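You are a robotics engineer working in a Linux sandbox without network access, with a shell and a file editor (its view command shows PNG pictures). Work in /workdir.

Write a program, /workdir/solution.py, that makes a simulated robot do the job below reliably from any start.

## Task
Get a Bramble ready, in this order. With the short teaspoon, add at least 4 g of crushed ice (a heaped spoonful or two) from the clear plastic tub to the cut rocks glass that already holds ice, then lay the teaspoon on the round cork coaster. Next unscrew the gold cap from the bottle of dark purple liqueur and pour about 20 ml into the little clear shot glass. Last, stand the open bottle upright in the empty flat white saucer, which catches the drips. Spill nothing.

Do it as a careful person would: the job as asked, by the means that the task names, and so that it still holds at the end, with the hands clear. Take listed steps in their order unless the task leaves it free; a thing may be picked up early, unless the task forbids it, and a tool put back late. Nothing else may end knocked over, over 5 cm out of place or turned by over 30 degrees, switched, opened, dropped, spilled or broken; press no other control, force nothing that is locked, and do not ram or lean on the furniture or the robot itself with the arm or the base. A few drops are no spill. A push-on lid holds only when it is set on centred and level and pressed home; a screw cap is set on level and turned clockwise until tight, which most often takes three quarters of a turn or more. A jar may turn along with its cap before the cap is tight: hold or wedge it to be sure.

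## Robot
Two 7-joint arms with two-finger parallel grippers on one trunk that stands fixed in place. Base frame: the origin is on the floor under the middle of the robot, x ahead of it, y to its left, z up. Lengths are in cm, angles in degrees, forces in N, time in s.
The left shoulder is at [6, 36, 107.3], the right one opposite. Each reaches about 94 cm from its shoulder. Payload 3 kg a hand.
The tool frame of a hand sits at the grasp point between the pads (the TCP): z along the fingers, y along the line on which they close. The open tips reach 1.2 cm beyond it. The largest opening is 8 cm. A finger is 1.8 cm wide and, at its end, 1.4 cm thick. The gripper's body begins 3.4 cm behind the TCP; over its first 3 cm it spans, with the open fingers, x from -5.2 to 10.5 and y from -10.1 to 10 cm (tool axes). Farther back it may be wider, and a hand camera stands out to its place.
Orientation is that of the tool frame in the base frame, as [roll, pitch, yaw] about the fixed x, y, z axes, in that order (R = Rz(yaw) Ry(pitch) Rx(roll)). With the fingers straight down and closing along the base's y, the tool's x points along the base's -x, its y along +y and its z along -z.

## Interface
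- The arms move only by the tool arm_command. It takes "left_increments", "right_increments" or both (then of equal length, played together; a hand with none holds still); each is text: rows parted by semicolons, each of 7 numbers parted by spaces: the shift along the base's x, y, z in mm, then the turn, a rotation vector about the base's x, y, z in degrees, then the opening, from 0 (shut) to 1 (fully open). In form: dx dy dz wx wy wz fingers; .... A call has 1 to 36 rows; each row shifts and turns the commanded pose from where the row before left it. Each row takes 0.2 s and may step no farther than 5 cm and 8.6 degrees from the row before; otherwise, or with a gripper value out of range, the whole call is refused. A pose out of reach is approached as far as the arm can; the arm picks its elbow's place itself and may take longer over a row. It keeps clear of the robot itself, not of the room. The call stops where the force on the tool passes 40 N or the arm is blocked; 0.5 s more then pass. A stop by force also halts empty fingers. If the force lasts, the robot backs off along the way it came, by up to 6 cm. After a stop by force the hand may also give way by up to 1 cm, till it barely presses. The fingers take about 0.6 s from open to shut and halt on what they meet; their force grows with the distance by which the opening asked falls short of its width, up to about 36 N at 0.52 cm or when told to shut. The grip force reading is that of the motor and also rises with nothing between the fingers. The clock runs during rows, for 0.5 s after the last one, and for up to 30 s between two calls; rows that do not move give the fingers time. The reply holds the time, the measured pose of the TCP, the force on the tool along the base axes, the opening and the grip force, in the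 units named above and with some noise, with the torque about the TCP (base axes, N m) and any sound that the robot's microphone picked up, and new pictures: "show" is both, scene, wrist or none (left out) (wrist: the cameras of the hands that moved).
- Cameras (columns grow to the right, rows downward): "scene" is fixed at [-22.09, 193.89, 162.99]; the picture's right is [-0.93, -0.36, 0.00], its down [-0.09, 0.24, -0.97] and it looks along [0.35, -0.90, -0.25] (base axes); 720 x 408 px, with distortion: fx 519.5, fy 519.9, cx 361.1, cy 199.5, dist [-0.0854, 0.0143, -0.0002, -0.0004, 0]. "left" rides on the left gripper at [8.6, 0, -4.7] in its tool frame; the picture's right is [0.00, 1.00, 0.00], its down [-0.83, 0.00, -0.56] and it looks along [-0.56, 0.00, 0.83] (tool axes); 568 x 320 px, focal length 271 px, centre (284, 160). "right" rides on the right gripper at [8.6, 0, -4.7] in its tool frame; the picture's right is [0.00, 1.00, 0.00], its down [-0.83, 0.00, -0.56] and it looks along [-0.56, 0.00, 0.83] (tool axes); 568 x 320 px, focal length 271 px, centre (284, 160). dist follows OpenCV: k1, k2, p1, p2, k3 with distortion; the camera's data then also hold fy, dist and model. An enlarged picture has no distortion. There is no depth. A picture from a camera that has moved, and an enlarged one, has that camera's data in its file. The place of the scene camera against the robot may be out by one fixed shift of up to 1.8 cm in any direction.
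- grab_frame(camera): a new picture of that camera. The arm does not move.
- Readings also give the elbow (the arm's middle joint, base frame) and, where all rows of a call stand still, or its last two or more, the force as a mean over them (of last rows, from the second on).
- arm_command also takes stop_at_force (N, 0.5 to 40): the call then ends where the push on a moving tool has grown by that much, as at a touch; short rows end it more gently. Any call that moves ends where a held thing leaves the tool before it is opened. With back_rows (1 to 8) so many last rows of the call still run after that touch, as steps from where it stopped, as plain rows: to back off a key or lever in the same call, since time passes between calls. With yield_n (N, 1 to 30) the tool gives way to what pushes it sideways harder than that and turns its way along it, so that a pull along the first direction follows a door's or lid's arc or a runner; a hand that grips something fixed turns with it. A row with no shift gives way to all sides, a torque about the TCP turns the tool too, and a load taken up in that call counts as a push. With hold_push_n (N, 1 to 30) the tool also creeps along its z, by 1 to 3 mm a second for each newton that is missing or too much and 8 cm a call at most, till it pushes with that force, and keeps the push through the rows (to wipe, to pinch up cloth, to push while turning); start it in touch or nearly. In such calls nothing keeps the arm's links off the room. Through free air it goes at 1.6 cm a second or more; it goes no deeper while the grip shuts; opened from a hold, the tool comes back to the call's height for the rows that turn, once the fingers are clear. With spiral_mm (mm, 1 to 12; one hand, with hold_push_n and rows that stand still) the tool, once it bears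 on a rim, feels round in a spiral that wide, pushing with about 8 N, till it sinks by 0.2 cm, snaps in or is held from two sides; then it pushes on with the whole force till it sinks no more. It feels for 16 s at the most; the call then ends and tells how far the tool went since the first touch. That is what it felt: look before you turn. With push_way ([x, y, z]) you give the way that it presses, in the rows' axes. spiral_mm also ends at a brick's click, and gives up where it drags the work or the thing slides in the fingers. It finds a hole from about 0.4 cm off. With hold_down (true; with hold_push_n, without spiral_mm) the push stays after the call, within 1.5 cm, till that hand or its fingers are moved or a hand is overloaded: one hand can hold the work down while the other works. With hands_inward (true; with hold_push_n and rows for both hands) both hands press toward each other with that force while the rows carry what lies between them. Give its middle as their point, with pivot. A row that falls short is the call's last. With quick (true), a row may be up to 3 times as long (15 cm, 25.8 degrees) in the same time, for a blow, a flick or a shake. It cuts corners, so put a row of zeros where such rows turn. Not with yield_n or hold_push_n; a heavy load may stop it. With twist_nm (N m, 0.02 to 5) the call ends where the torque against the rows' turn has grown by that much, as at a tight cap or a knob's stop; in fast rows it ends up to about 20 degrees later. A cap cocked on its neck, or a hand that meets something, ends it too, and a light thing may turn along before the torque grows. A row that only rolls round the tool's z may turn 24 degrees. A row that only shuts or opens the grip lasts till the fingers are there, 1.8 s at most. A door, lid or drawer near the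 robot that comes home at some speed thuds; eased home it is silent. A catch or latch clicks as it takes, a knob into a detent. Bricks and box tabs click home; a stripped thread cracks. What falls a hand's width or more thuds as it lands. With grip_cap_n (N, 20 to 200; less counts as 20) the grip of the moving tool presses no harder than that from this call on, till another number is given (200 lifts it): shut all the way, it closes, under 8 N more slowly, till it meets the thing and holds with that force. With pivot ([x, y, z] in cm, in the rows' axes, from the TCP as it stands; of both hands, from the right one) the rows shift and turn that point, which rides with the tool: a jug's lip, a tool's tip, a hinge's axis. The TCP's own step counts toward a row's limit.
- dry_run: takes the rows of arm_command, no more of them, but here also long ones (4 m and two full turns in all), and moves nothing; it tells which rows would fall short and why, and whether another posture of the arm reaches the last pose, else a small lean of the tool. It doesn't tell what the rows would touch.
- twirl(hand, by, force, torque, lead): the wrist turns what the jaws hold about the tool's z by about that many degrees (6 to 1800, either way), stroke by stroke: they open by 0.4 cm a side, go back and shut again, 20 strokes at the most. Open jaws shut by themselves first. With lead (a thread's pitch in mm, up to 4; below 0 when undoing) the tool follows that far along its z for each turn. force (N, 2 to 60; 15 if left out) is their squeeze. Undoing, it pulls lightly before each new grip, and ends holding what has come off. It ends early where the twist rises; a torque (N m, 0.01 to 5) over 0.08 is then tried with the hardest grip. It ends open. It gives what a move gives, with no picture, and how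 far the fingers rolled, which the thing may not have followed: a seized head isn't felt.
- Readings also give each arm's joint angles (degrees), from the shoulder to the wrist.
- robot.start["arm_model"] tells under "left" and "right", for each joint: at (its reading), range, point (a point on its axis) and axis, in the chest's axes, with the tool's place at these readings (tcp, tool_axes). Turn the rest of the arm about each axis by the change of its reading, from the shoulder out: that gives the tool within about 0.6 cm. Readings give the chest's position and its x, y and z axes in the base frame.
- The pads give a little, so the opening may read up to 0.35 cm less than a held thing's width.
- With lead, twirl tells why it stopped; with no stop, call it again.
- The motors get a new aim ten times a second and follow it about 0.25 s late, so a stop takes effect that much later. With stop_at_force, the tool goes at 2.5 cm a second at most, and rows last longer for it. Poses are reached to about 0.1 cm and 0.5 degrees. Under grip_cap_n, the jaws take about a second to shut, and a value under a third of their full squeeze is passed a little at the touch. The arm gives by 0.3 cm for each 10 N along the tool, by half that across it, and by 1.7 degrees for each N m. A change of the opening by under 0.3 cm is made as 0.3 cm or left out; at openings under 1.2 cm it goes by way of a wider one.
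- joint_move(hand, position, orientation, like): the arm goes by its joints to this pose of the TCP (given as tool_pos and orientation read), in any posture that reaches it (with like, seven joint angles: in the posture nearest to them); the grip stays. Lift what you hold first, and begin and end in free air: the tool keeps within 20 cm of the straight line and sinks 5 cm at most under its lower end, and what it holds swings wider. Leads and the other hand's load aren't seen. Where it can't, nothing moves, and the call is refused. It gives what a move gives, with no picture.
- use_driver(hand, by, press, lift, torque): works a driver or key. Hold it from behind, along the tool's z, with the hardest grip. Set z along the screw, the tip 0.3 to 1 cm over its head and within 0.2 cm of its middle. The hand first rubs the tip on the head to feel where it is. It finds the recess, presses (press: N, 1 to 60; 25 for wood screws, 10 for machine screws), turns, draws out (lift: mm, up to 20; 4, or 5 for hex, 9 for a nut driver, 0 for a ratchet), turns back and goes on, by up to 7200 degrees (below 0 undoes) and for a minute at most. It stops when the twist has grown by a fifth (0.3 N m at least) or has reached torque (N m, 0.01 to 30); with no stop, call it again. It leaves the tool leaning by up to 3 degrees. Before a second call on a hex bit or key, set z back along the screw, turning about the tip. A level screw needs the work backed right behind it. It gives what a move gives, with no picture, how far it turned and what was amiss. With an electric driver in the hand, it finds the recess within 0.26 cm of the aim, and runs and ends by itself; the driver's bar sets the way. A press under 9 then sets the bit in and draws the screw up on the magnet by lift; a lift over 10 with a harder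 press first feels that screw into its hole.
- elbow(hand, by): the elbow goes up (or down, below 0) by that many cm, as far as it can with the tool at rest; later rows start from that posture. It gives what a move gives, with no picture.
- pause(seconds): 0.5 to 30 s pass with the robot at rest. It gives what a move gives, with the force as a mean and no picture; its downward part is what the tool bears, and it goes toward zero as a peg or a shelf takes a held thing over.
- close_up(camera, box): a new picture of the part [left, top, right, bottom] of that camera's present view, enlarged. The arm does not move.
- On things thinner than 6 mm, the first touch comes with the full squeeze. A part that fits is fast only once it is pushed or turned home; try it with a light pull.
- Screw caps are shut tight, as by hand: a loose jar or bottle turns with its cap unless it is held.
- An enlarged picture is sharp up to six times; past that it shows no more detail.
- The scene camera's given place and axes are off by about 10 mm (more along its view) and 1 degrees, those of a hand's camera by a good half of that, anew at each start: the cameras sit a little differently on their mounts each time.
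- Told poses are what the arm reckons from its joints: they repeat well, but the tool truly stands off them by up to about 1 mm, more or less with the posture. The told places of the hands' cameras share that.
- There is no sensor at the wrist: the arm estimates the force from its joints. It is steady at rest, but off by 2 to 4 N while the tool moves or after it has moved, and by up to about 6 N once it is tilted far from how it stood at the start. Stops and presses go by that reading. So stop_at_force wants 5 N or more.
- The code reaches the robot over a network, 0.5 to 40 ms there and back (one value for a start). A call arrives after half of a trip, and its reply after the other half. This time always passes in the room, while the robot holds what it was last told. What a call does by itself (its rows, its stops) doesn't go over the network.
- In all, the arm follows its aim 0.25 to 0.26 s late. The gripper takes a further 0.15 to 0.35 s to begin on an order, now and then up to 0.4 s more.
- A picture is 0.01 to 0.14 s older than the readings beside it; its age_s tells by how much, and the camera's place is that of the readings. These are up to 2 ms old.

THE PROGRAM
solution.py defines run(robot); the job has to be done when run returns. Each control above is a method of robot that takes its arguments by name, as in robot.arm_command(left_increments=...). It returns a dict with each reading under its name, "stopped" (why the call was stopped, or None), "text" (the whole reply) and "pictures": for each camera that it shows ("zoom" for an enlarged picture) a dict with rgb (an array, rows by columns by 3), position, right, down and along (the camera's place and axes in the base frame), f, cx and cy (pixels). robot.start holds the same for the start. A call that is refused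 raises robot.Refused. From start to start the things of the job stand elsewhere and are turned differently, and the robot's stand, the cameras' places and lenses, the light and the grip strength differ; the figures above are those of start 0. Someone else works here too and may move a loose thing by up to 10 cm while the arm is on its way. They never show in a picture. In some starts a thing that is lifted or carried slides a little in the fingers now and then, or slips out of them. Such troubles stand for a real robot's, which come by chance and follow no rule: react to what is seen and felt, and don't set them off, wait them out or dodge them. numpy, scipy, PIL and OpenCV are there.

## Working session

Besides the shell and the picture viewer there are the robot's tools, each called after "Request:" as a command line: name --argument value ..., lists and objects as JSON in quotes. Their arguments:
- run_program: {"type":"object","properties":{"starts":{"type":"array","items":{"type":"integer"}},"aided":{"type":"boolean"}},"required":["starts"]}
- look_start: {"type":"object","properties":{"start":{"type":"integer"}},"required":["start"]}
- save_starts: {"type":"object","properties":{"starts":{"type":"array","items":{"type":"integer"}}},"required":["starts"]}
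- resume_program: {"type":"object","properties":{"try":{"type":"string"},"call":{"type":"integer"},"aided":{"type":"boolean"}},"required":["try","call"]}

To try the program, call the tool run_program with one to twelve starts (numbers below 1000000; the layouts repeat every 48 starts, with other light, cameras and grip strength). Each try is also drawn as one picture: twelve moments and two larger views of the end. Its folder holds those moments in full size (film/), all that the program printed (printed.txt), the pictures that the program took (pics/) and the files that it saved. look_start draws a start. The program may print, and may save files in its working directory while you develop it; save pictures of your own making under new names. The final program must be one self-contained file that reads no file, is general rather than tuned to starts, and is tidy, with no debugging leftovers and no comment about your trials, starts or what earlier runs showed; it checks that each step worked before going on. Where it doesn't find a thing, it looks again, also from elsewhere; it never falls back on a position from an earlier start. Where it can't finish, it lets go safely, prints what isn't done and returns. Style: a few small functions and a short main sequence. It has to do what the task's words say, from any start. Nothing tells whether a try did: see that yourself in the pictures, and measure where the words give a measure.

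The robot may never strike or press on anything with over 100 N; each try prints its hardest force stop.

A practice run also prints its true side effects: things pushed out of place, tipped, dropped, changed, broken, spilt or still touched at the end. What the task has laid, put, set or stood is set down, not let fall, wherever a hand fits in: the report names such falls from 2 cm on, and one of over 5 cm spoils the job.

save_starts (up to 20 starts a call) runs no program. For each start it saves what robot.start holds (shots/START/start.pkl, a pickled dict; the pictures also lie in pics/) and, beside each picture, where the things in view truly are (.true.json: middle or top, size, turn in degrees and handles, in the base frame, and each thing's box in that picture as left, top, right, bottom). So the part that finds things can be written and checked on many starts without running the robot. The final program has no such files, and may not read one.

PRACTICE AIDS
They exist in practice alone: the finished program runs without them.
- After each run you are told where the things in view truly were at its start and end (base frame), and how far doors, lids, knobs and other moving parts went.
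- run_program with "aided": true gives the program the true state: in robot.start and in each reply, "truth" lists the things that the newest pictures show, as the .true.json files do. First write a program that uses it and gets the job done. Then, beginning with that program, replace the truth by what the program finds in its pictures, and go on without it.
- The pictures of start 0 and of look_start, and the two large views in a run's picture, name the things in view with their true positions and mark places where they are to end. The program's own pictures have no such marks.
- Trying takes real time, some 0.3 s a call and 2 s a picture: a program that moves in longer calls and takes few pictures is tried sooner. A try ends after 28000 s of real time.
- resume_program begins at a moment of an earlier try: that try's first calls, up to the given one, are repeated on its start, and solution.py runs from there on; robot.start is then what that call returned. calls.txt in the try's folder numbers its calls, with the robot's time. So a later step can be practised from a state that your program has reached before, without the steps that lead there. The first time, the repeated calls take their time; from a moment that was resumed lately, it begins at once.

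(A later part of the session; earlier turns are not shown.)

Request:
run_program --starts '[0,1]' --aided true

```text
start 0: the program ran to its end; ended at 275 s after 226 calls; force stops 0; side effects: none; picture: runs/013_start0/film.png
truly, at the start (base frame, cm): teaspoon middle [56.4, 19.3, 90.7], turned 16.0 degrees; ice tub middle [72.0, 25.0, 94.3], turned 90.0 degrees; cut rocks glass middle [71.7, 3.7, 94.8], turned -85.0 degrees; spare coaster middle [56.6, 33.9, 90.3], turned 150.0 degrees; blackberry liqueur bottle middle [73.4, -16.3, 101.1], turned -77.0 degrees; shot glass middle [61.2, -12.6, 93.0], turned 30.0 degrees; lemon slice dish middle [56.8, -30.1, 90.9], turned -125.0 degrees; lid middle [73.4, -16.3, 111.6], turned -77.0 degrees
truly, at the end (base frame, cm): teaspoon middle [56.4, 34.5, 91.2], turned -81.0 degrees; ice tub middle [72.0, 25.0, 94.3], turned 90.0 degrees; cut rocks glass middle [71.7, 3.7, 94.8], turned -85.0 degrees; spare coaster middle [56.6, 33.8, 90.3], turned 149.0 degrees; blackberry liqueur bottle middle [56.9, -30.1, 101.6], turned -71.0 degrees; shot glass middle [61.2, -12.6, 93.0], turned 30.0 degrees; lemon slice dish middle [56.8, -30.1, 90.9], turned -125.0 degrees; lemon half middle [58.0, -75.0, 94.0], turned 140.0 degrees
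truly, parts that move: right glass cupboard door turns from 0 (shut) to 108 (open) degrees: 0 at the start, 0 to 0 on the way, 0 at the end; top bar drawer unit drawer slides from 0 (shut) to 475 (open) mm: 0 at the start, 0 to 0 on the way, 0 at the end
0 read 81.20 t 217.3 dark 0.00 ml 0.0
tilt 81.50 read 81.60 t 218.0 dark 0.00 ml 0.0
tilt 82.00 read 82.00 t 218.8 dark 0.00 ml 0.0
tilt 82.50 read 82.50 t 219.5 dark 0.00 ml 0.0
tilt 83.00 read 82.90 t 220.2 dark 0.00 ml 0.0
tilt 83.50 read 83.60 t 221.0 dark 0.00 ml 0.0
tilt 84.00 read 84.00 t 221.7 dark 0.00 ml 0.0
tilt 84.50 read 84.40 t 222.4 dark 0.00 ml 0.0
tilt 85.00 read 85.10 t 223.2 dark 0.00 ml 0.0
tilt 85.50 read 85.50 t 223.9 dark 0.00 ml 0.0
tilt 86.00 read 85.90 t 224.7 dark 0.00 ml 0.0
tilt 86.50 read 86.30 t 225.4 dark 0.00 ml 0.0
tilt 87.00 read 87.30 t 226.2 dark 0.00 ml 0.0
tilt 87.50 read 87.70 t 226.9 dark 1.12 ml 0.0
tilt 87.65 read 87.70 t 227.6 dark 1.92 ml 2.1
tilt 87.65 read 87.70 t 228.4 dark 2.36 ml 6.0
tilt 87.65 read 87.70 t 229.1 dark 2.36 ml 6.0
tilt 87.80 read 87.70 t 229.9 dark 2.76 ml 9.7
tilt 87.80 read 87.70 t 230.6 dark 3.12 ml 13.2
tilt 87.80 read 87.70 t 231.3 dark 3.04 ml 12.4
tilt 87.95 read 88.20 t 232.1 dark 3.04 ml 12.4
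tilt 88.10 read 88.10 t 232.8 dark 3.52 ml 17.3
  ~~ in hand bottle off [ 0.9 -0.1 -0.1] tilt off -5 t 233.6 w 5.78 z 9.1
final (np.float64(2.64), np.float64(8.519869745251208))
  ~~ in hand bottle off [-1.9  0.1  0.7] tilt off -13 t 236.2 w 5.78 z 7.2
  ~~ in hand bottle off [ 0.   0.  -0.1] tilt off -0 t 238.3 w 5.78 z 6.7
  plan park left 0/3 end [ 40.4  60.1 132. ] q [-31. -21.  -3. 104.  -1.  97.   1.] ease [35.1 42.7 56.8 69.7  4.4] cpu 0.0
  ~~ in hand bottle off [-13.2  -0.1   2.9] tilt off -70 t 245.7 w 5.78 z 6.7
== stand_bottle 245.7 real 658
  plan carry_bottle right 12/102 end [ 56.7 -30.3  99.7] q [-11.   9.  -5. 140.  97.  85.  30.] ease [ 2.2  4.3 60.6 33.   4.5] cpu 0.2
  ~~ in hand bottle off [-2.7  8.8 -9.6] tilt off -0 t 249.9 w 5.78 z 12.9
  plan look_at left 31/108 end [ 52.5 -22.7 109.7] q [40. 30. 15. 77. -6. 61. -5.] ease [14.7 21.2  3.1 69.3  3. ] cpu 0.7
  ~~ in hand bottle off [ 0.   0.  -0.2] tilt off -0 t 254.9 w 5.78 z 3.6
  ~~ in hand bottle off [ 0.  -0.1 -2. ] tilt off -0 t 257.1 w 5.78 z 3.5
  stop: arm_command stopped in row 13 (right hand): the force on the tool changed by as much as was asked; the commanded pose now 
  ~~ in hand bottle off [ 0.   0.1 -1.3] tilt off -0 t 260.2 w 5.78 z 1.7
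  plan park left 0/3 end [ 40.4  60.1 132. ] q [-24. -22.  -8. 104.  -3.  97.   3.] ease [35.1 42.7 61.6 69.7  4.4] cpu 0.1
  plan park right 0/3 end [ 40.4 -60.1 132. ] q [-18. -22. -12. 104.  -5.  97.   5.] ease [31.5 42.6 57.8 69.8  4.4] cpu 0.1
== done 275.2 real 700

start 1: the program ran to its end; ended at 28 s after 26 calls; force stops 0; side effects: none; picture: runs/013_start1/film.png
truly, at the start (base frame, cm): teaspoon middle [50.2, 23.5, 90.7], turned 144.0 degrees; ice tub middle [67.0, 30.0, 94.3], turned 90.0 degrees; cut rocks glass middle [61.1, 10.9, 94.8], turned 101.0 degrees; spare coaster middle [57.8, 48.7, 90.3], turned 105.0 degrees; blackberry liqueur bottle middle [47.0, -4.4, 101.1], turned -173.0 degrees; shot glass middle [56.1, -4.7, 93.0], turned 146.0 degrees; lemon slice dish middle [57.3, -41.1, 90.9], turned -113.0 degrees; lid middle [47.0, -4.4, 111.6], turned -173.0 degrees
truly, at the end (base frame, cm): teaspoon middle [50.9, 16.5, 90.7], turned 140.0 degrees; ice tub middle [67.0, 30.0, 94.3], turned 90.0 degrees; cut rocks glass middle [61.1, 10.9, 94.8], turned 101.0 degrees; spare coaster middle [57.8, 48.7, 90.3], turned 105.0 degrees; blackberry liqueur bottle middle [47.0, -4.4, 101.1], turned -173.0 degrees; shot glass middle [56.1, -4.7, 93.0], turned 146.0 degrees; lemon slice dish middle [57.3, -41.1, 90.9], turned -113.0 degrees; bar mat middle [88.8, 23.0, 90.5], turned 90.0 degrees; lemon half middle [53.0, -70.0, 94.0], turned 140.0 degrees; blackberry middle [78.1, 55.1, 92.4], turned -72.0 degrees; lemon half middle [59.0, -61.5, 94.0], turned -170.0 degrees; blackberry middle [80.5, 53.7, 92.4], turned -30.0 degrees; ice scoop middle [92.3, 27.8, 93.3], turned -96.0 degrees; stemmed bell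 jigger middle [88.5, 42.3, 97.3], turned 90.0 degrees; blackberry middle [78.1, 57.9, 92.4], turned -141.0 degrees; berry bowl middle [80.5, 56.5, 92.4], turned 90.0 degrees
== survey 0.0 real 0
  plan FAILED look_at left 0 [  7.7  -6.1   6.1  83.4   0.7 102.6  13.9]
no view -8 the left arm has no clear way
  plan FAILED look_at left 0 [  7.7  -6.1   6.1  83.4   0.7 102.6  13.9]
no view 10 the left arm has no clear way
  plan FAILED look_at left 0 [  7.7  -6.1   6.1  83.4   0.7 102.6  13.9]
no view 28 the left arm has no clear way
  plan park left 0/3 end [ 40.4  60.1 132. ] q [-24. -22.  -8. 104.  -3.  97.   3.] ease [17.8 42.7 44.3 69.7  4.4] cpu 0.0
  plan FAILED look_at right 0 [ 26.3  -7.    5.2  84.8   0.6 102.1  31.6]
no view 28 the right arm has no clear way
  plan FAILED look_at right 0 [ 26.3  -7.    5.2  84.8   0.6 102.1  31.6]
no view 48 the right arm has no clear way
  plan FAILED look_at right 0 [ 26.3  -7.    5.2  84.8   0.6 102.1  31.6]
no view 68 the right arm has no clear way
  plan park right 0/3 end [ 40.4 -60.1 132. ] q [-24. -22.  -8. 104.  -3.  97.   3.] ease [17.8 42.7 56.9 69.7  4.4] cpu 0.1
{'teaspoon': (50.2, 23.5, 144.0), 'tub': (67.0, 30.0, 90.0), 'rocks glass': (61.1, 10.9, 0), 'coaster': (57.8, 48.7, 0), 'bottle': (47.0, -4.4, 0), 'shot glass': (56.1, -4.7, 0), 'saucer': (57.3, -41.1, 0)}
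== add_ice 8.5 real 6
  plan park right 0/3 end [ 40.4 -60.1 132. ] q [-24. -22.  -8. 104.  -3.  97.   3.] ease [32.8 42.7 56.9 69.7  4.4] cpu 0.0
  plan look_at left 0/48 end [ 69.3  30.  112.6] q [  6.  28.  -2.  69.   2. 100.   5.] ease [ 7.7 24.9 59.4 61.2  2.6] cpu 0.5
[[5.8 6.2 6.8 6.8 6.  6.  5.6 4.8 4.4 4.2 4.2 3.8 2.8 2.6 7.8]
 [5.8 6.  6.6 6.8 6.  6.  5.2 4.6 4.2 4.2 4.  2.8 2.6 2.6 2.6]
 [5.4 5.8 6.2 6.2 6.  5.6 4.8 4.4 4.2 4.  4.  2.6 2.6 2.6 2.4]
 [5.2 5.6 6.2 6.  5.8 5.4 4.6 4.4 4.  3.8 2.6 2.6 2.8 2.6 2.6]
 [4.8 5.4 6.  6.  5.6 5.2 4.6 4.4 4.  3.6 2.6 2.6 2.8 2.8 2.6]
 [4.6 5.4 5.8 5.8 5.6 4.8 4.6 4.  2.6 2.6 2.6 2.6 2.6 2.6 2.6]
 [4.6 5.2 5.6 5.8 5.6 4.6 4.4 3.4 2.8 2.6 2.6 2.6 2.6 2.6 2.4]
 [4.8 5.  5.4 5.6 4.8 4.4 4.  3.2 2.8 2.6 2.6 2.6 2.6 2.6 2.4]
 [4.2 4.8 5.2 5.4 5.  4.4 4.  3.  2.6 2.4 2.6 2.6 2.4 2.4 2.4]]
  plan take_spoon left 8/46 end [49.4 24.1 91.5] q [ 14.   5.   3. 136.  -6.  54. -15.] ease [ 2.6  4.  54.9 38.1  4.5] cpu 0.4
  ** MOVED teaspoon [50.2, 23.5, 90.7] -> [50.9, 16.5, 90.7] 140.0 0 t 26.1 hands [49.47, 24.11, 91.44] [40.44, -60.11, 132.07]
FAILED Setback('the fingers missed the teaspoon') ['run:953', 'add_ice:757', 'take_spoon:702', 'close_on:628']
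```

```bash
cd /workdir && ls -la . dev runs && cat dev/p1_motion.py
```

```text
.:
total 120
drwxr-xr-x  8 agent agent  4096 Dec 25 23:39 .
drwxr-xr-x 22 root  root   4096 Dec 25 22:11 ..
drwxr-xr-x  2 agent agent  4096 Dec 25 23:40 dev
-rw-r--r--  1 agent agent    36 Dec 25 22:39 last.sh
-rw-r--r--  1 agent agent   492 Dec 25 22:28 lay.py
-rw-r--r--  1 agent agent  1533 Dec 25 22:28 lay2.py
-rw-r--r--  1 agent agent   243 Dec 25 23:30 mockall.sh
-rw-r--r--  1 agent agent   610 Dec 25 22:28 mont.py
drwxr-xr-x  2 agent agent  4096 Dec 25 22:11 pics
drwxr-xr-x 14 agent agent  4096 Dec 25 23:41 runs
drwxr-xr-x 34 agent agent  4096 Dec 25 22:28 shots
-rw-r--r--  1 agent agent 46454 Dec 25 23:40 solution.py
drwxr-xr-x  3 agent agent  4096 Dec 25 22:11 start0
-rw-r--r--  1 agent agent  1120 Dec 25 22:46 t1.py
-rw-r--r--  1 agent agent   925 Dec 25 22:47 t2.py
-rw-r--r--  1 agent agent  1072 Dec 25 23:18 t3.py
-rw-r--r--  1 agent agent   403 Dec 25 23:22 t4.py
-rw-r--r--  1 agent agent   531 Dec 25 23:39 t5.py
drwxr-xr-x  2 agent agent  4096 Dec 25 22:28 v

dev:
total 116
drwxr-xr-x 2 agent agent  4096 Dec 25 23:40 .
drwxr-xr-x 8 agent agent  4096 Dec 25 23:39 ..
-rw-r--r-- 1 agent agent  2660 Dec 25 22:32 base0.py
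-rw-r--r-- 1 agent agent  3878 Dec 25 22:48 base1.py
-rw-r--r-- 1 agent agent   451 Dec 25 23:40 devrun.py
-rw-r--r-- 1 agent agent  1283 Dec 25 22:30 e1.py
-rw-r--r-- 1 agent agent  1227 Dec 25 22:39 e2.py
-rw-r--r-- 1 agent agent  2092 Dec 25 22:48 e3.py
-rw-r--r-- 1 agent agent  1760 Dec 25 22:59 e4.py
-rw-r--r-- 1 agent agent  1586 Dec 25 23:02 e5.py
-rw-r--r-- 1 agent agent  1910 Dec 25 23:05 e6.py
-rw-r--r-- 1 agent agent  1690 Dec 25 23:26 e7.py
-rw-r--r-- 1 agent agent   686 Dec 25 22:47 io_.py
-rw-r--r-- 1 agent agent  2250 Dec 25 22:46 kin.py
-rw-r--r-- 1 agent agent  4566 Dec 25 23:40 mock.py
-rw-r--r-- 1 agent agent 19841 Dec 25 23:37 p1_motion.py
-rw-r--r-- 1 agent agent  3109 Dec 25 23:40 p2_camera.py
-rw-r--r-- 1 agent agent 15062 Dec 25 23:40 p3_job.py
-rw-r--r-- 1 agent agent  2730 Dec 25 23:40 stub.py
-rw-r--r-- 1 agent agent  3408 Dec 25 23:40 stub_vision.py
-rw-r--r-- 1 agent agent  1853 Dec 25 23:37 trace.py

runs:
total 56
drwxr-xr-x 14 agent agent 4096 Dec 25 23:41 .
drwxr-xr-x  8 agent agent 4096 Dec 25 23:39 ..
drwxr-xr-x  4 agent agent 4096 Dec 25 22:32 003_start0
drwxr-xr-x  4 agent agent 4096 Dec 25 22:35 004_start0
drwxr-xr-x  4 agent agent 4096 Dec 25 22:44 005_start0
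drwxr-xr-x  4 agent agent 4096 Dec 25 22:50 006_start0
drwxr-xr-x  4 agent agent 4096 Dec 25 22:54 007_start0
drwxr-xr-x  4 agent agent 4096 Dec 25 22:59 008_start0
drwxr-xr-x  4 agent agent 4096 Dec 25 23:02 009_start0
drwxr-xr-x  4 agent agent 4096 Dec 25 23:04 010_start0
drwxr-xr-x  4 agent agent 4096 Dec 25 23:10 011_start0
drwxr-xr-x  4 agent agent 4096 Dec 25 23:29 012_start0
drwxr-xr-x  4 agent agent 4096 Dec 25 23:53 013_start0
drwxr-xr-x  4 agent agent 4096 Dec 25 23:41 013_start1
"""Get a Bramble ready: spoon ice into the rocks glass, then pour a shot of liqueur.

Lengths are in cm and angles in degrees, in the base frame. A pose is (position, axes),
a path is a list of poses, and a thing's place on the counter is (x, y, yaw).
"""
from contextlib import suppress
from itertools import product

import cv2
import numpy as np
from scipy.optimize import least_squares
from scipy.spatial.distance import cdist
from scipy.spatial.transform import Rotation

COUNTER = 90.0
TRAVEL_HEIGHT = 33.0
UP = np.array([0.0, 0.0, 1.0])

# Half length, half width, corner radius and height of each thing.
SHAPES = {
    "tub": (8.9, 6.3, 2.3, 8.6),
    "rocks glass": (4.1, 4.1, 4.1, 9.6),
    "teaspoon": (7.0, 1.45, 1.45, 1.4),
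    "coaster": (5.0, 5.0, 5.0, 0.6),
    "bottle": (3.0, 3.0, 3.0, 22.6),
    "shot glass": (2.5, 2.5, 2.5, 6.0),
    "saucer": (6.8, 6.8, 6.8, 1.8),
    "cap": (1.55, 1.55, 1.55, 2.0),
}

# The hand camera's place and its right, down and along axes, in the tool frame.
CAMERA_PLACE = np.array([8.6, 0.0, -4.7])
CAMERA_AXES = np.array([[0.0, 1.0, 0.0], [-0.827, 0.0, -0.562], [-0.562, 0.0, 0.827]])

# Balls (x, y, z, radius) in the tool frame that cover the gripper's body, camera and wrist.
HAND_BALLS = np.array(
    [(x, y, -4.5, 1.0) for x in (-0.9, 0.9) for y in np.linspace(-9.2, 9.2, 9)]
    + [(0, y, -7.6, 3.2 - abs(y) / 12) for y in np.linspace(-7.8, 7.8, 7)]
    + [(-3.6, 0, -5.6, 2.0), (8.4, 0, -5.6, 2.1), (5, 0, -7.5, 1.2), (5, 5, -13, 2.8)]
    + [(0, 0, z, 5.2) for z in (-13, -17, -21, -25)])
NO_BALLS = np.zeros((0, 4))

# Balls that cover what is carried, about the middle of its foot.
LOAD_BALLS = {
    "teaspoon": np.array([(5.6, 0, 1.2, 1.3), (3.7, 0, 1.2, 1.3)] + [(x, 0, 1.1 + x / 8, 0.5) for x in range(-7, 3)]),
    "bottle": np.array([(0, 0, z, 3.0) for z in (3, 5.5, 8, 10.5, 12.5)] + [(0, 0, z, 1.45) for z in (17, 19, 21)]
                       + [(2.2 * np.cos(a), 2.2 * np.sin(a), 0.8, 0.9) for a in np.arange(8) * np.pi / 4]),
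    "cap": np.array([(0, 0, 1.0, 1.6)]),
}

# Elbow-up postures from which the inverse kinematics sets out, one for each way of the wrist.
POSTURES = np.array([(0, 10, 0, 100, j5, 70, j7) for j5 in (-100, 0, 100) for j7 in (-150, -45, 60)], float)


class Setback(Exception):
    """A step did not go as it should."""


# ---------------------------------------------------------------- geometry

def spin(axis, angle):
    return Rotation.from_rotvec(np.multiply.outer(angle, np.asarray(axis, float)), degrees=True).as_matrix()


def toward(heading):
    return np.array([np.cos(np.radians(heading)), np.sin(np.radians(heading)), 0.0])


def bearing(vector):
    return np.degrees(np.arctan2(vector[1], vector[0]))


def swing(a, b):
    """The smaller angle between two headings."""
    return abs((a - b + 180) % 360 - 180)


def over(place, height=0.0):
    return np.array([place[0], place[1], COUNTER + height])


def apart(a, b):
    return np.hypot(a[0] - b[0], a[1] - b[1])


def raised(pose, by):
    return pose[0] + by * UP, pose[1]


def placed(balls, position, axes):
    """Balls given in a frame's own axes, for one or many poses of that frame."""
    centres = position[..., None, :] + balls[:, :3] @ np.swapaxes(axes, -1, -2)
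    return np.concatenate([centres, np.broadcast_to(balls[:, 3:], (*centres.shape[:-1], 1))], -1)


def tool_axes(heading, lean):
    """The camera's side faces the heading; the fingers swing that way from straight down by lean."""
    return spin(UP, heading) @ spin((0, 1, 0), -lean) @ np.diag([1.0, -1.0, -1.0])


def view_pose(point, distance, heading, down):
    """The camera looks along the heading and down at the point, which shows clear of the fingers."""
    axes = tool_axes(heading + 180, down - 63)
    sight = np.cos(np.radians(down)) * toward(heading) - np.sin(np.radians(down)) * UP
    return point - distance * sight - axes @ CAMERA_PLACE, axes


def gaps(balls, blocks):
    """The distance from each ball to the nearest block. The tub counts by its sloping wall only."""
    least = np.full(balls.shape[:-1], 99.0)
    for name, (x, y, yaw), (length, width, corner, height) in blocks:
        local = np.abs((balls[..., :2] - (x, y)) @ spin(UP, yaw)[:2, :2]) - (length - corner, width - corner)
        side = np.linalg.norm(np.maximum(local, 0), axis=-1) + np.minimum(local.max(-1), 0) - corner
        top = balls[..., 2] - COUNTER - height
        if name == "tub":
            side = np.maximum(side, -side - 0.8 + 0.1 * np.minimum(top, 0))
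        gap = np.hypot(np.maximum(side, 0), np.maximum(top, 0)) + np.minimum(np.maximum(side, top), 0)
        least = np.minimum(least, gap - balls[..., 3])
    return least


# ---------------------------------------------------------------- the arms

class Linkage:
    """Kinematics of one arm, for many postures at once."""

    def __init__(self, start, name):
        model, chest = start["arm_model"][name], np.array(start["chest axes"])
        self.zero = np.array(model["at"])
        self.low, self.high = np.array(model["range"]).T
        self.points = np.array(model["point"]) @ chest + start["chest position"]
        self.axes = np.array(model["axis"]) @ chest
        self.tcp = np.array(model["tcp"]) @ chest + start["chest position"]
        self.tool = Rotation.from_matrix((np.array(model["tool_axes"]) @ chest).T).as_matrix()

    def forward(self, q):
        """The tool's position and axes, the joints' points, and the Jacobian (30 cm weigh as a radian)."""
        turn, shift, points, axes = np.tile(np.eye(3), (len(q), 1, 1)), np.zeros((len(q), 3)), [], []
        for j in range(7):
            points.append(turn @ self.points[j] + shift)
            axes.append(turn @ self.axes[j])
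            turn = turn @ spin(self.axes[j], q[:, j] - self.zero[j])
            shift = points[j] - turn @ self.points[j]
        tcp, points, axes = turn @ self.tcp + shift, np.stack(points, 1), np.stack(axes, 1)
        jacobian = np.concatenate([np.cross(axes, tcp[:, None] - points) / 30, axes], 2).transpose(0, 2, 1)
        return tcp, turn @ self.tool, points, jacobian

    def solve(self, q, position, axes, rounds, power):
        """The postures near q that reach the poses, and whether they do.

        The elbow gives way to keep the joints from their limits: only near them if the power is high.
        """
        for left in range(rounds, -1, -1):
            tcp, tool, _, jacobian = self.forward(q)
            twist = Rotation.from_matrix(axes @ tool.transpose(0, 2, 1)).as_rotvec()
            error = np.concatenate([(position - tcp) / 30, twist], 1)[..., None]
            if left == 0:
                return q, np.linalg.norm(error[..., 0], axis=1) < 0.01
            drift = -0.3 * (left > 2) * ((2 * q - self.low - self.high) / (self.high - self.low))[..., None] ** power
            back = jacobian.transpose(0, 2, 1)
            step = (drift + back @ np.linalg.solve(jacobian @ back + 0.002 * np.eye(6), error - jacobian @ drift))[..., 0]
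            step /= np.maximum(1, np.abs(step).max(1, keepdims=True) / 0.4)
            q = np.clip(q + np.degrees(step), self.low, self.high)


class Arm:
    """One arm with its gripper and camera."""

    def __init__(self, bar, name):
        self.bar, self.name = bar, name
        self.linkage = Linkage(bar.robot.start, name)
        self.shoulder = self.linkage.points[0]
        self.opening = 1.0
        self.held, self.hold = None, None
        self.camera_error = np.zeros(6)

    def read(self, what):
        return np.array(self.bar.reading[f"{self.name}_{what}"], float)

    @property
    def other(self):
        return next(arm for arm in self.bar.arms if arm is not self)

    @property
    def pose(self):
        return self.read("tool_pos"), Rotation.from_euler("xyz", self.read("orientation"), degrees=True).as_matrix()

    @property
    def load_pose(self):
        position, axes = self.pose
        return position + axes @ self.hold[0], axes @ self.hold[1]

    def note_load(self, name, position, axes):
        """Record that the hand holds this thing, which has this pose now."""
        tcp, tool = self.pose
        self.held, self.hold = name, (tool.T @ (position - tcp), tool.T @ axes)
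        self.bar.places.pop(name, None)

    def carrying(self, position, axes, point=(0, 0, 0)):
        """The tool's pose that gives the load these axes and brings a point of it to the position."""
        tool = axes @ self.hold[1].T
        return position - axes @ point - tool @ self.hold[0], tool

    def aloft(self, pose):
        """A pose at travelling height over this one, drawn in if it is far from the shoulder."""
        position, axes = pose
        wrist = position - 20 * axes[:, 2]
        inward = max(0.0, apart(wrist, self.shoulder) - 64) * toward(bearing(self.shoulder - wrist))
        return over(position + inward, max(TRAVEL_HEIGHT, position[2] - COUNTER)), axes

    def riding(self):
        """Balls in the tool frame that cover the hand, the fingers and the load, in that order."""
        half = self.read("width") / 2
        fingers = [(0, side * (half + r - 0.3), z, r) for side in (-1, 1) for z, r in ((0.2, 1.0), (-2.0, 1.4))]
        return np.concatenate([HAND_BALLS, fingers, placed(LOAD_BALLS[self.held], *self.hold) if self.held else NO_BALLS])

    def balls(self, q=None):
        """Balls that cover the forearm and all that rides on it, in these postures or the present one."""
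        tcp, tool, points, jacobian = self.linkage.forward(self.read("joint angles")[None] if q is None else q)
        wrist, elbow = points[:, 5], points[:, 3]
        centres = np.stack([wrist + 8 * jacobian[:, 3:, 5]] + [wrist + t * (elbow - wrist) for t in np.linspace(0, 1, 5)], 1)
        forearm = np.dstack([centres, np.broadcast_to((5, 6, 7.5, 7.5, 7, 7), centres.shape[:2])])
        return np.concatenate([forearm, placed(self.riding(), tcp, tool)], 1)

    def strain(self, q, blocks, others):
        """How near postures come to a collision, a joint's limit or a singularity; inf if too near."""
        balls = self.balls(q)
        body = balls[:, :6 + len(HAND_BALLS)]
        room = np.minimum(gaps(balls, blocks).min(1), (body[..., 2] - body[..., 3]).min(1) - COUNTER)
        elbowroom = (cdist(balls[..., :3].reshape(-1, 3), others[:, :3]) - others[:, 3]).min(1).reshape(len(q), -1)
        play = np.minimum(q - self.linkage.low, self.linkage.high - q).min(1)
        jacobian = self.linkage.forward(q)[3]
        agility = np.sqrt(np.abs(np.linalg.eigvalsh(jacobian @ jacobian.transpose(0, 2, 1))[:, 0]))
        ease = np.stack([room / 2.5, (elbowroom - balls[..., 3]).min(1) / 8, play / 30, agility / 0.3])
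        return np.where(ease.min(0) > 0.12, (np.maximum(1 - ease, 0) ** 2).sum(0) + (q[:, 2] / 80) ** 4, np.inf)

    def rehearse(self, positions, axes, cost, jump, blocks, others):
        """Follow paths in thought: the cheapest one's index and its postures, or None if all fail."""
        here = self.read("joint angles")
        seeds = np.vstack([here, POSTURES]) if jump else here[None]
        index, q = np.repeat(np.arange(len(cost)), len(seeds)), np.tile(seeds, (len(cost), 1))
        cost = cost[index]
        if jump:
            q, reached = self.linkage.solve(q, positions[index, 0], axes[index, 0], 22, power=3)
            cost = cost + np.where(reached, np.abs(q - here).sum(1) / 1500 + (q[:, 2] / 150) ** 2, np.inf)
            for share in np.linspace(1, 0.125, 8):
                cost = cost + (0.5 if share == 1 else 0.05) * self.strain(here + share * (q - here), blocks, others)
        trail = q[:, None]
        for k in range(1, positions.shape[1]):
            shift = positions[:, k] - positions[:, k - 1]
            twist = Rotation.from_matrix(axes[:, k] @ axes[:, k - 1].transpose(0, 2, 1)).as_rotvec()
            steps = int(max(np.linalg.norm(shift, axis=1).max() / 4, np.linalg.norm(twist, axis=1).max() / 0.3)) + 1
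            for share in np.arange(1, steps + 1) / steps:
                clear = np.isfinite(cost)
                index, q, cost, trail = index[clear], q[clear], cost[clear], trail[clear]
                if not len(q):
                    return None
                turned = Rotation.from_rotvec(share * twist[index]).as_matrix() @ axes[index, k - 1]
                q, reached = self.linkage.solve(q, positions[index, k - 1] + share * shift[index], turned, 5, power=7)
                cost = cost + np.where(reached, self.strain(q, blocks, others), np.inf) * 2 / steps / positions.shape[1]
            trail = np.concatenate([trail, q[:, None]], 1)
        best = np.argmin(cost)
        return (index[best], trail[best]) if np.isfinite(cost[best]) else None

    def plan(self, paths, dislike=0.0, skip=(), jump=True, others=None):
        """Choose an easy, clear path of little dislike: its index and the postures along it, or None.

        With jump the arm goes by its joints to a pose above the path, else in a straight line.
        """
        if not paths:
            return None
        blocks, others = self.bar.blocks(skip), self.other.balls()[0] if others is None else others
        paths = [[self.aloft(path[0]) if jump else self.pose] + path for path in paths]
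        positions, axes = (np.array([[pose[part] for pose in path] for path in paths]) for part in (0, 1))
        room = gaps(placed(self.riding(), positions[:, 1:], axes[:, 1:]), blocks).min((1, 2))
        dislike = np.where(room > 0.3, dislike + np.maximum(0, 1 - room / 2.5) ** 2, np.inf)
        order, batch = np.argsort(dislike)[:np.isfinite(dislike).sum()], 50 if jump else 400
        for first in range(0, len(order), batch):
            some = order[first:first + batch]
            found = self.rehearse(positions[some], axes[some], dislike[some], jump, blocks, others)
            if found:
                return some[found[0]], found[1]
        return None

    def act(self, control, **arguments):
        """Use one of the robot's controls; returns why it stopped early, if it did."""
        self.bar.reading = getattr(self.bar.robot, control)(**arguments)
        return self.bar.reading["stopped"]

    def increments(self, rows):
        text = "; ".join(" ".join(f"{value:.3f}" for value in (*row, self.opening)) for row in rows)
        return {f"{self.name}_increments": text}

    def legs(self, path):
        """The shift (mm) and turn that lead from the present pose to each pose of the path in turn."""
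        return [np.r_[10 * (to[0] - at[0]), Rotation.from_matrix(to[1] @ at[1].T).as_rotvec(degrees=True)]
                for at, to in zip([self.pose] + path, path)]

    def can_follow(self, path):
        return "row " not in str(self.bar.robot.dry_run(**self.increments(self.legs(path))).get(f"{self.name} hand would fall short"))

    def play(self, rows, **stops):
        for first in range(0, len(rows), 36):
            if self.act("arm_command", **self.increments(rows[first:first + 36]), **stops):
                return self.bar.reading["stopped"]
        return None

    def follow(self, path, pace=4.0, **stops):
        """Go through the poses in straight lines, by pace cm a row at the most."""
        rows, (position, axes) = [], path[-1]
        for leg in self.legs(path):
            count = int(max(np.linalg.norm(leg[:3]) / 10 / pace, np.linalg.norm(leg[3:]) / min(8, 2 + 2 * pace))) + 1
            rows += [leg / count] * count
        stopped = self.play(rows, **stops)
        if stopped or np.linalg.norm(self.pose[0] - position) > 0.8 or np.trace(axes @ self.pose[1].T) < 2.997:
            raise Setback(f"the {self.name} arm did not get there: {stopped or 'it fell short'}")

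    def grip(self, opening):
        self.opening = opening
        self.play([np.zeros(6)])

    def rise(self):
        if self.pose[0][2] < COUNTER + TRAVEL_HEIGHT - 3:
            paths = [[raised(self.pose, lift), self.aloft(self.pose)] for lift in (1, 6, 12)]
            self.follow(paths[next(self.straight_way(paths), [-1])[0]])

    def reach(self, paths, dislike=0.0, skip=(), others=None):
        """Swing over to the first pose of the easiest clear path, and return that path's index."""
        self.rise()
        dislike = np.zeros(len(paths)) + dislike
        while plan := self.plan(paths, dislike, skip, True, others):
            index, trail = plan
            position, axes = self.aloft(paths[index][0])
            with suppress(self.bar.robot.Refused):
                self.act("joint_move", hand=self.name, position=position.tolist(), like=trail[0].tolist(),
                         orientation=Rotation.from_matrix(axes).as_euler("xyz", degrees=True).tolist())
                if self.can_follow(paths[index]):
                    self.follow(paths[index][:1])
                    return index
            dislike[index] = np.inf
        raise Setback(f"the {self.name} arm has no clear way")

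    def straight_way(self, paths, dislike=0.0, skip=()):
        """The clear paths that the arm can follow from where it is, as plans, the easiest first."""
        dislike = np.zeros(len(paths)) + dislike
        while plan := self.plan(paths, dislike, skip, jump=False):
            if self.can_follow(paths[plan[0]]):
                yield plan
            dislike[plan[0]] = np.inf

    def glide(self, paths, dislike=0.0, skip=()):
        """Carry a load gently through the first two poses of the easiest clear path; return its index."""
        for index, _ in self.straight_way(paths, dislike, skip):
            self.follow(paths[index][:2], pace=1.7)
            return index
        raise Setback(f"the {self.name} arm has no clear way")

    def park(self):
        """Wait high up on the arm's own side."""
        side = np.sign(self.shoulder[1])
        headings = side * np.array([35, 55, 15])
        self.reach([[(over(self.shoulder + 42 * toward(h), 42), tool_axes(h + 180, 0))] for h in headings], [0, 0.3, 0.6])


class Bar:
    """The robot, and what it knows of the counter."""

    def __init__(self, robot):
        self.robot, self.reading = robot, robot.start
        self.arms = [Arm(self, "left"), Arm(self, "right")]
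        self.places = {}
        self.edge = None
        self.clutter = []

    def blocks(self, skip=()):
        return self.clutter + [(name, place, SHAPES[name]) for name, place in self.places.items() if name not in skip]

    def nearest_arm(self, point):
        return min(self.arms, key=lambda arm: apart(arm.shoulder, point))

    def spot(self, along, depth):
        """The point so far to the right along the counter's front edge, and so far in from it."""
        return over(self.edge) + along * toward(self.edge[2] - 90) + depth * toward(self.edge[2])

    def along_and_depth(self, point):
        return [(over(point) - over(self.edge)) @ toward(self.edge[2] + turn) for turn in (-90, 0)]

    def fence(self, left, right):
        """Keep out of the bar tools at the back of the counter and whatever stands beyond these ends."""
        walls = [(0, 31 + 200, 1.0), (0, 34 + 200, 10.0), (0, 37 + 200, 19.0), (0, 52 + 200, 60.0),
                 (left - 200, 200, 7.0), (right + 200, 200, 2.5), (right + 203, 200, 7.0), (right + 200, 22 + 200, 16.0)]
        self.clutter = [("clutter", (*self.spot(along, depth)[:2], self.edge[2]), (200, 200, 0, height))
                        for along, depth, height in walls]

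    def free_spots(self, near, radius, margin):
        """Points on the open counter near a point, with this much room all round."""
        along, _ = self.along_and_depth(near)
        spots = np.array([self.spot(along + a, d) for a, d in product(np.arange(-radius, radius, 3), np.arange(margin + 1, 30, 3))])
        room = gaps(np.column_stack([spots, np.zeros(len(spots))]), [(n.upper(), p, s) for n, p, s in self.blocks()])
        return list(spots[room > margin])
```

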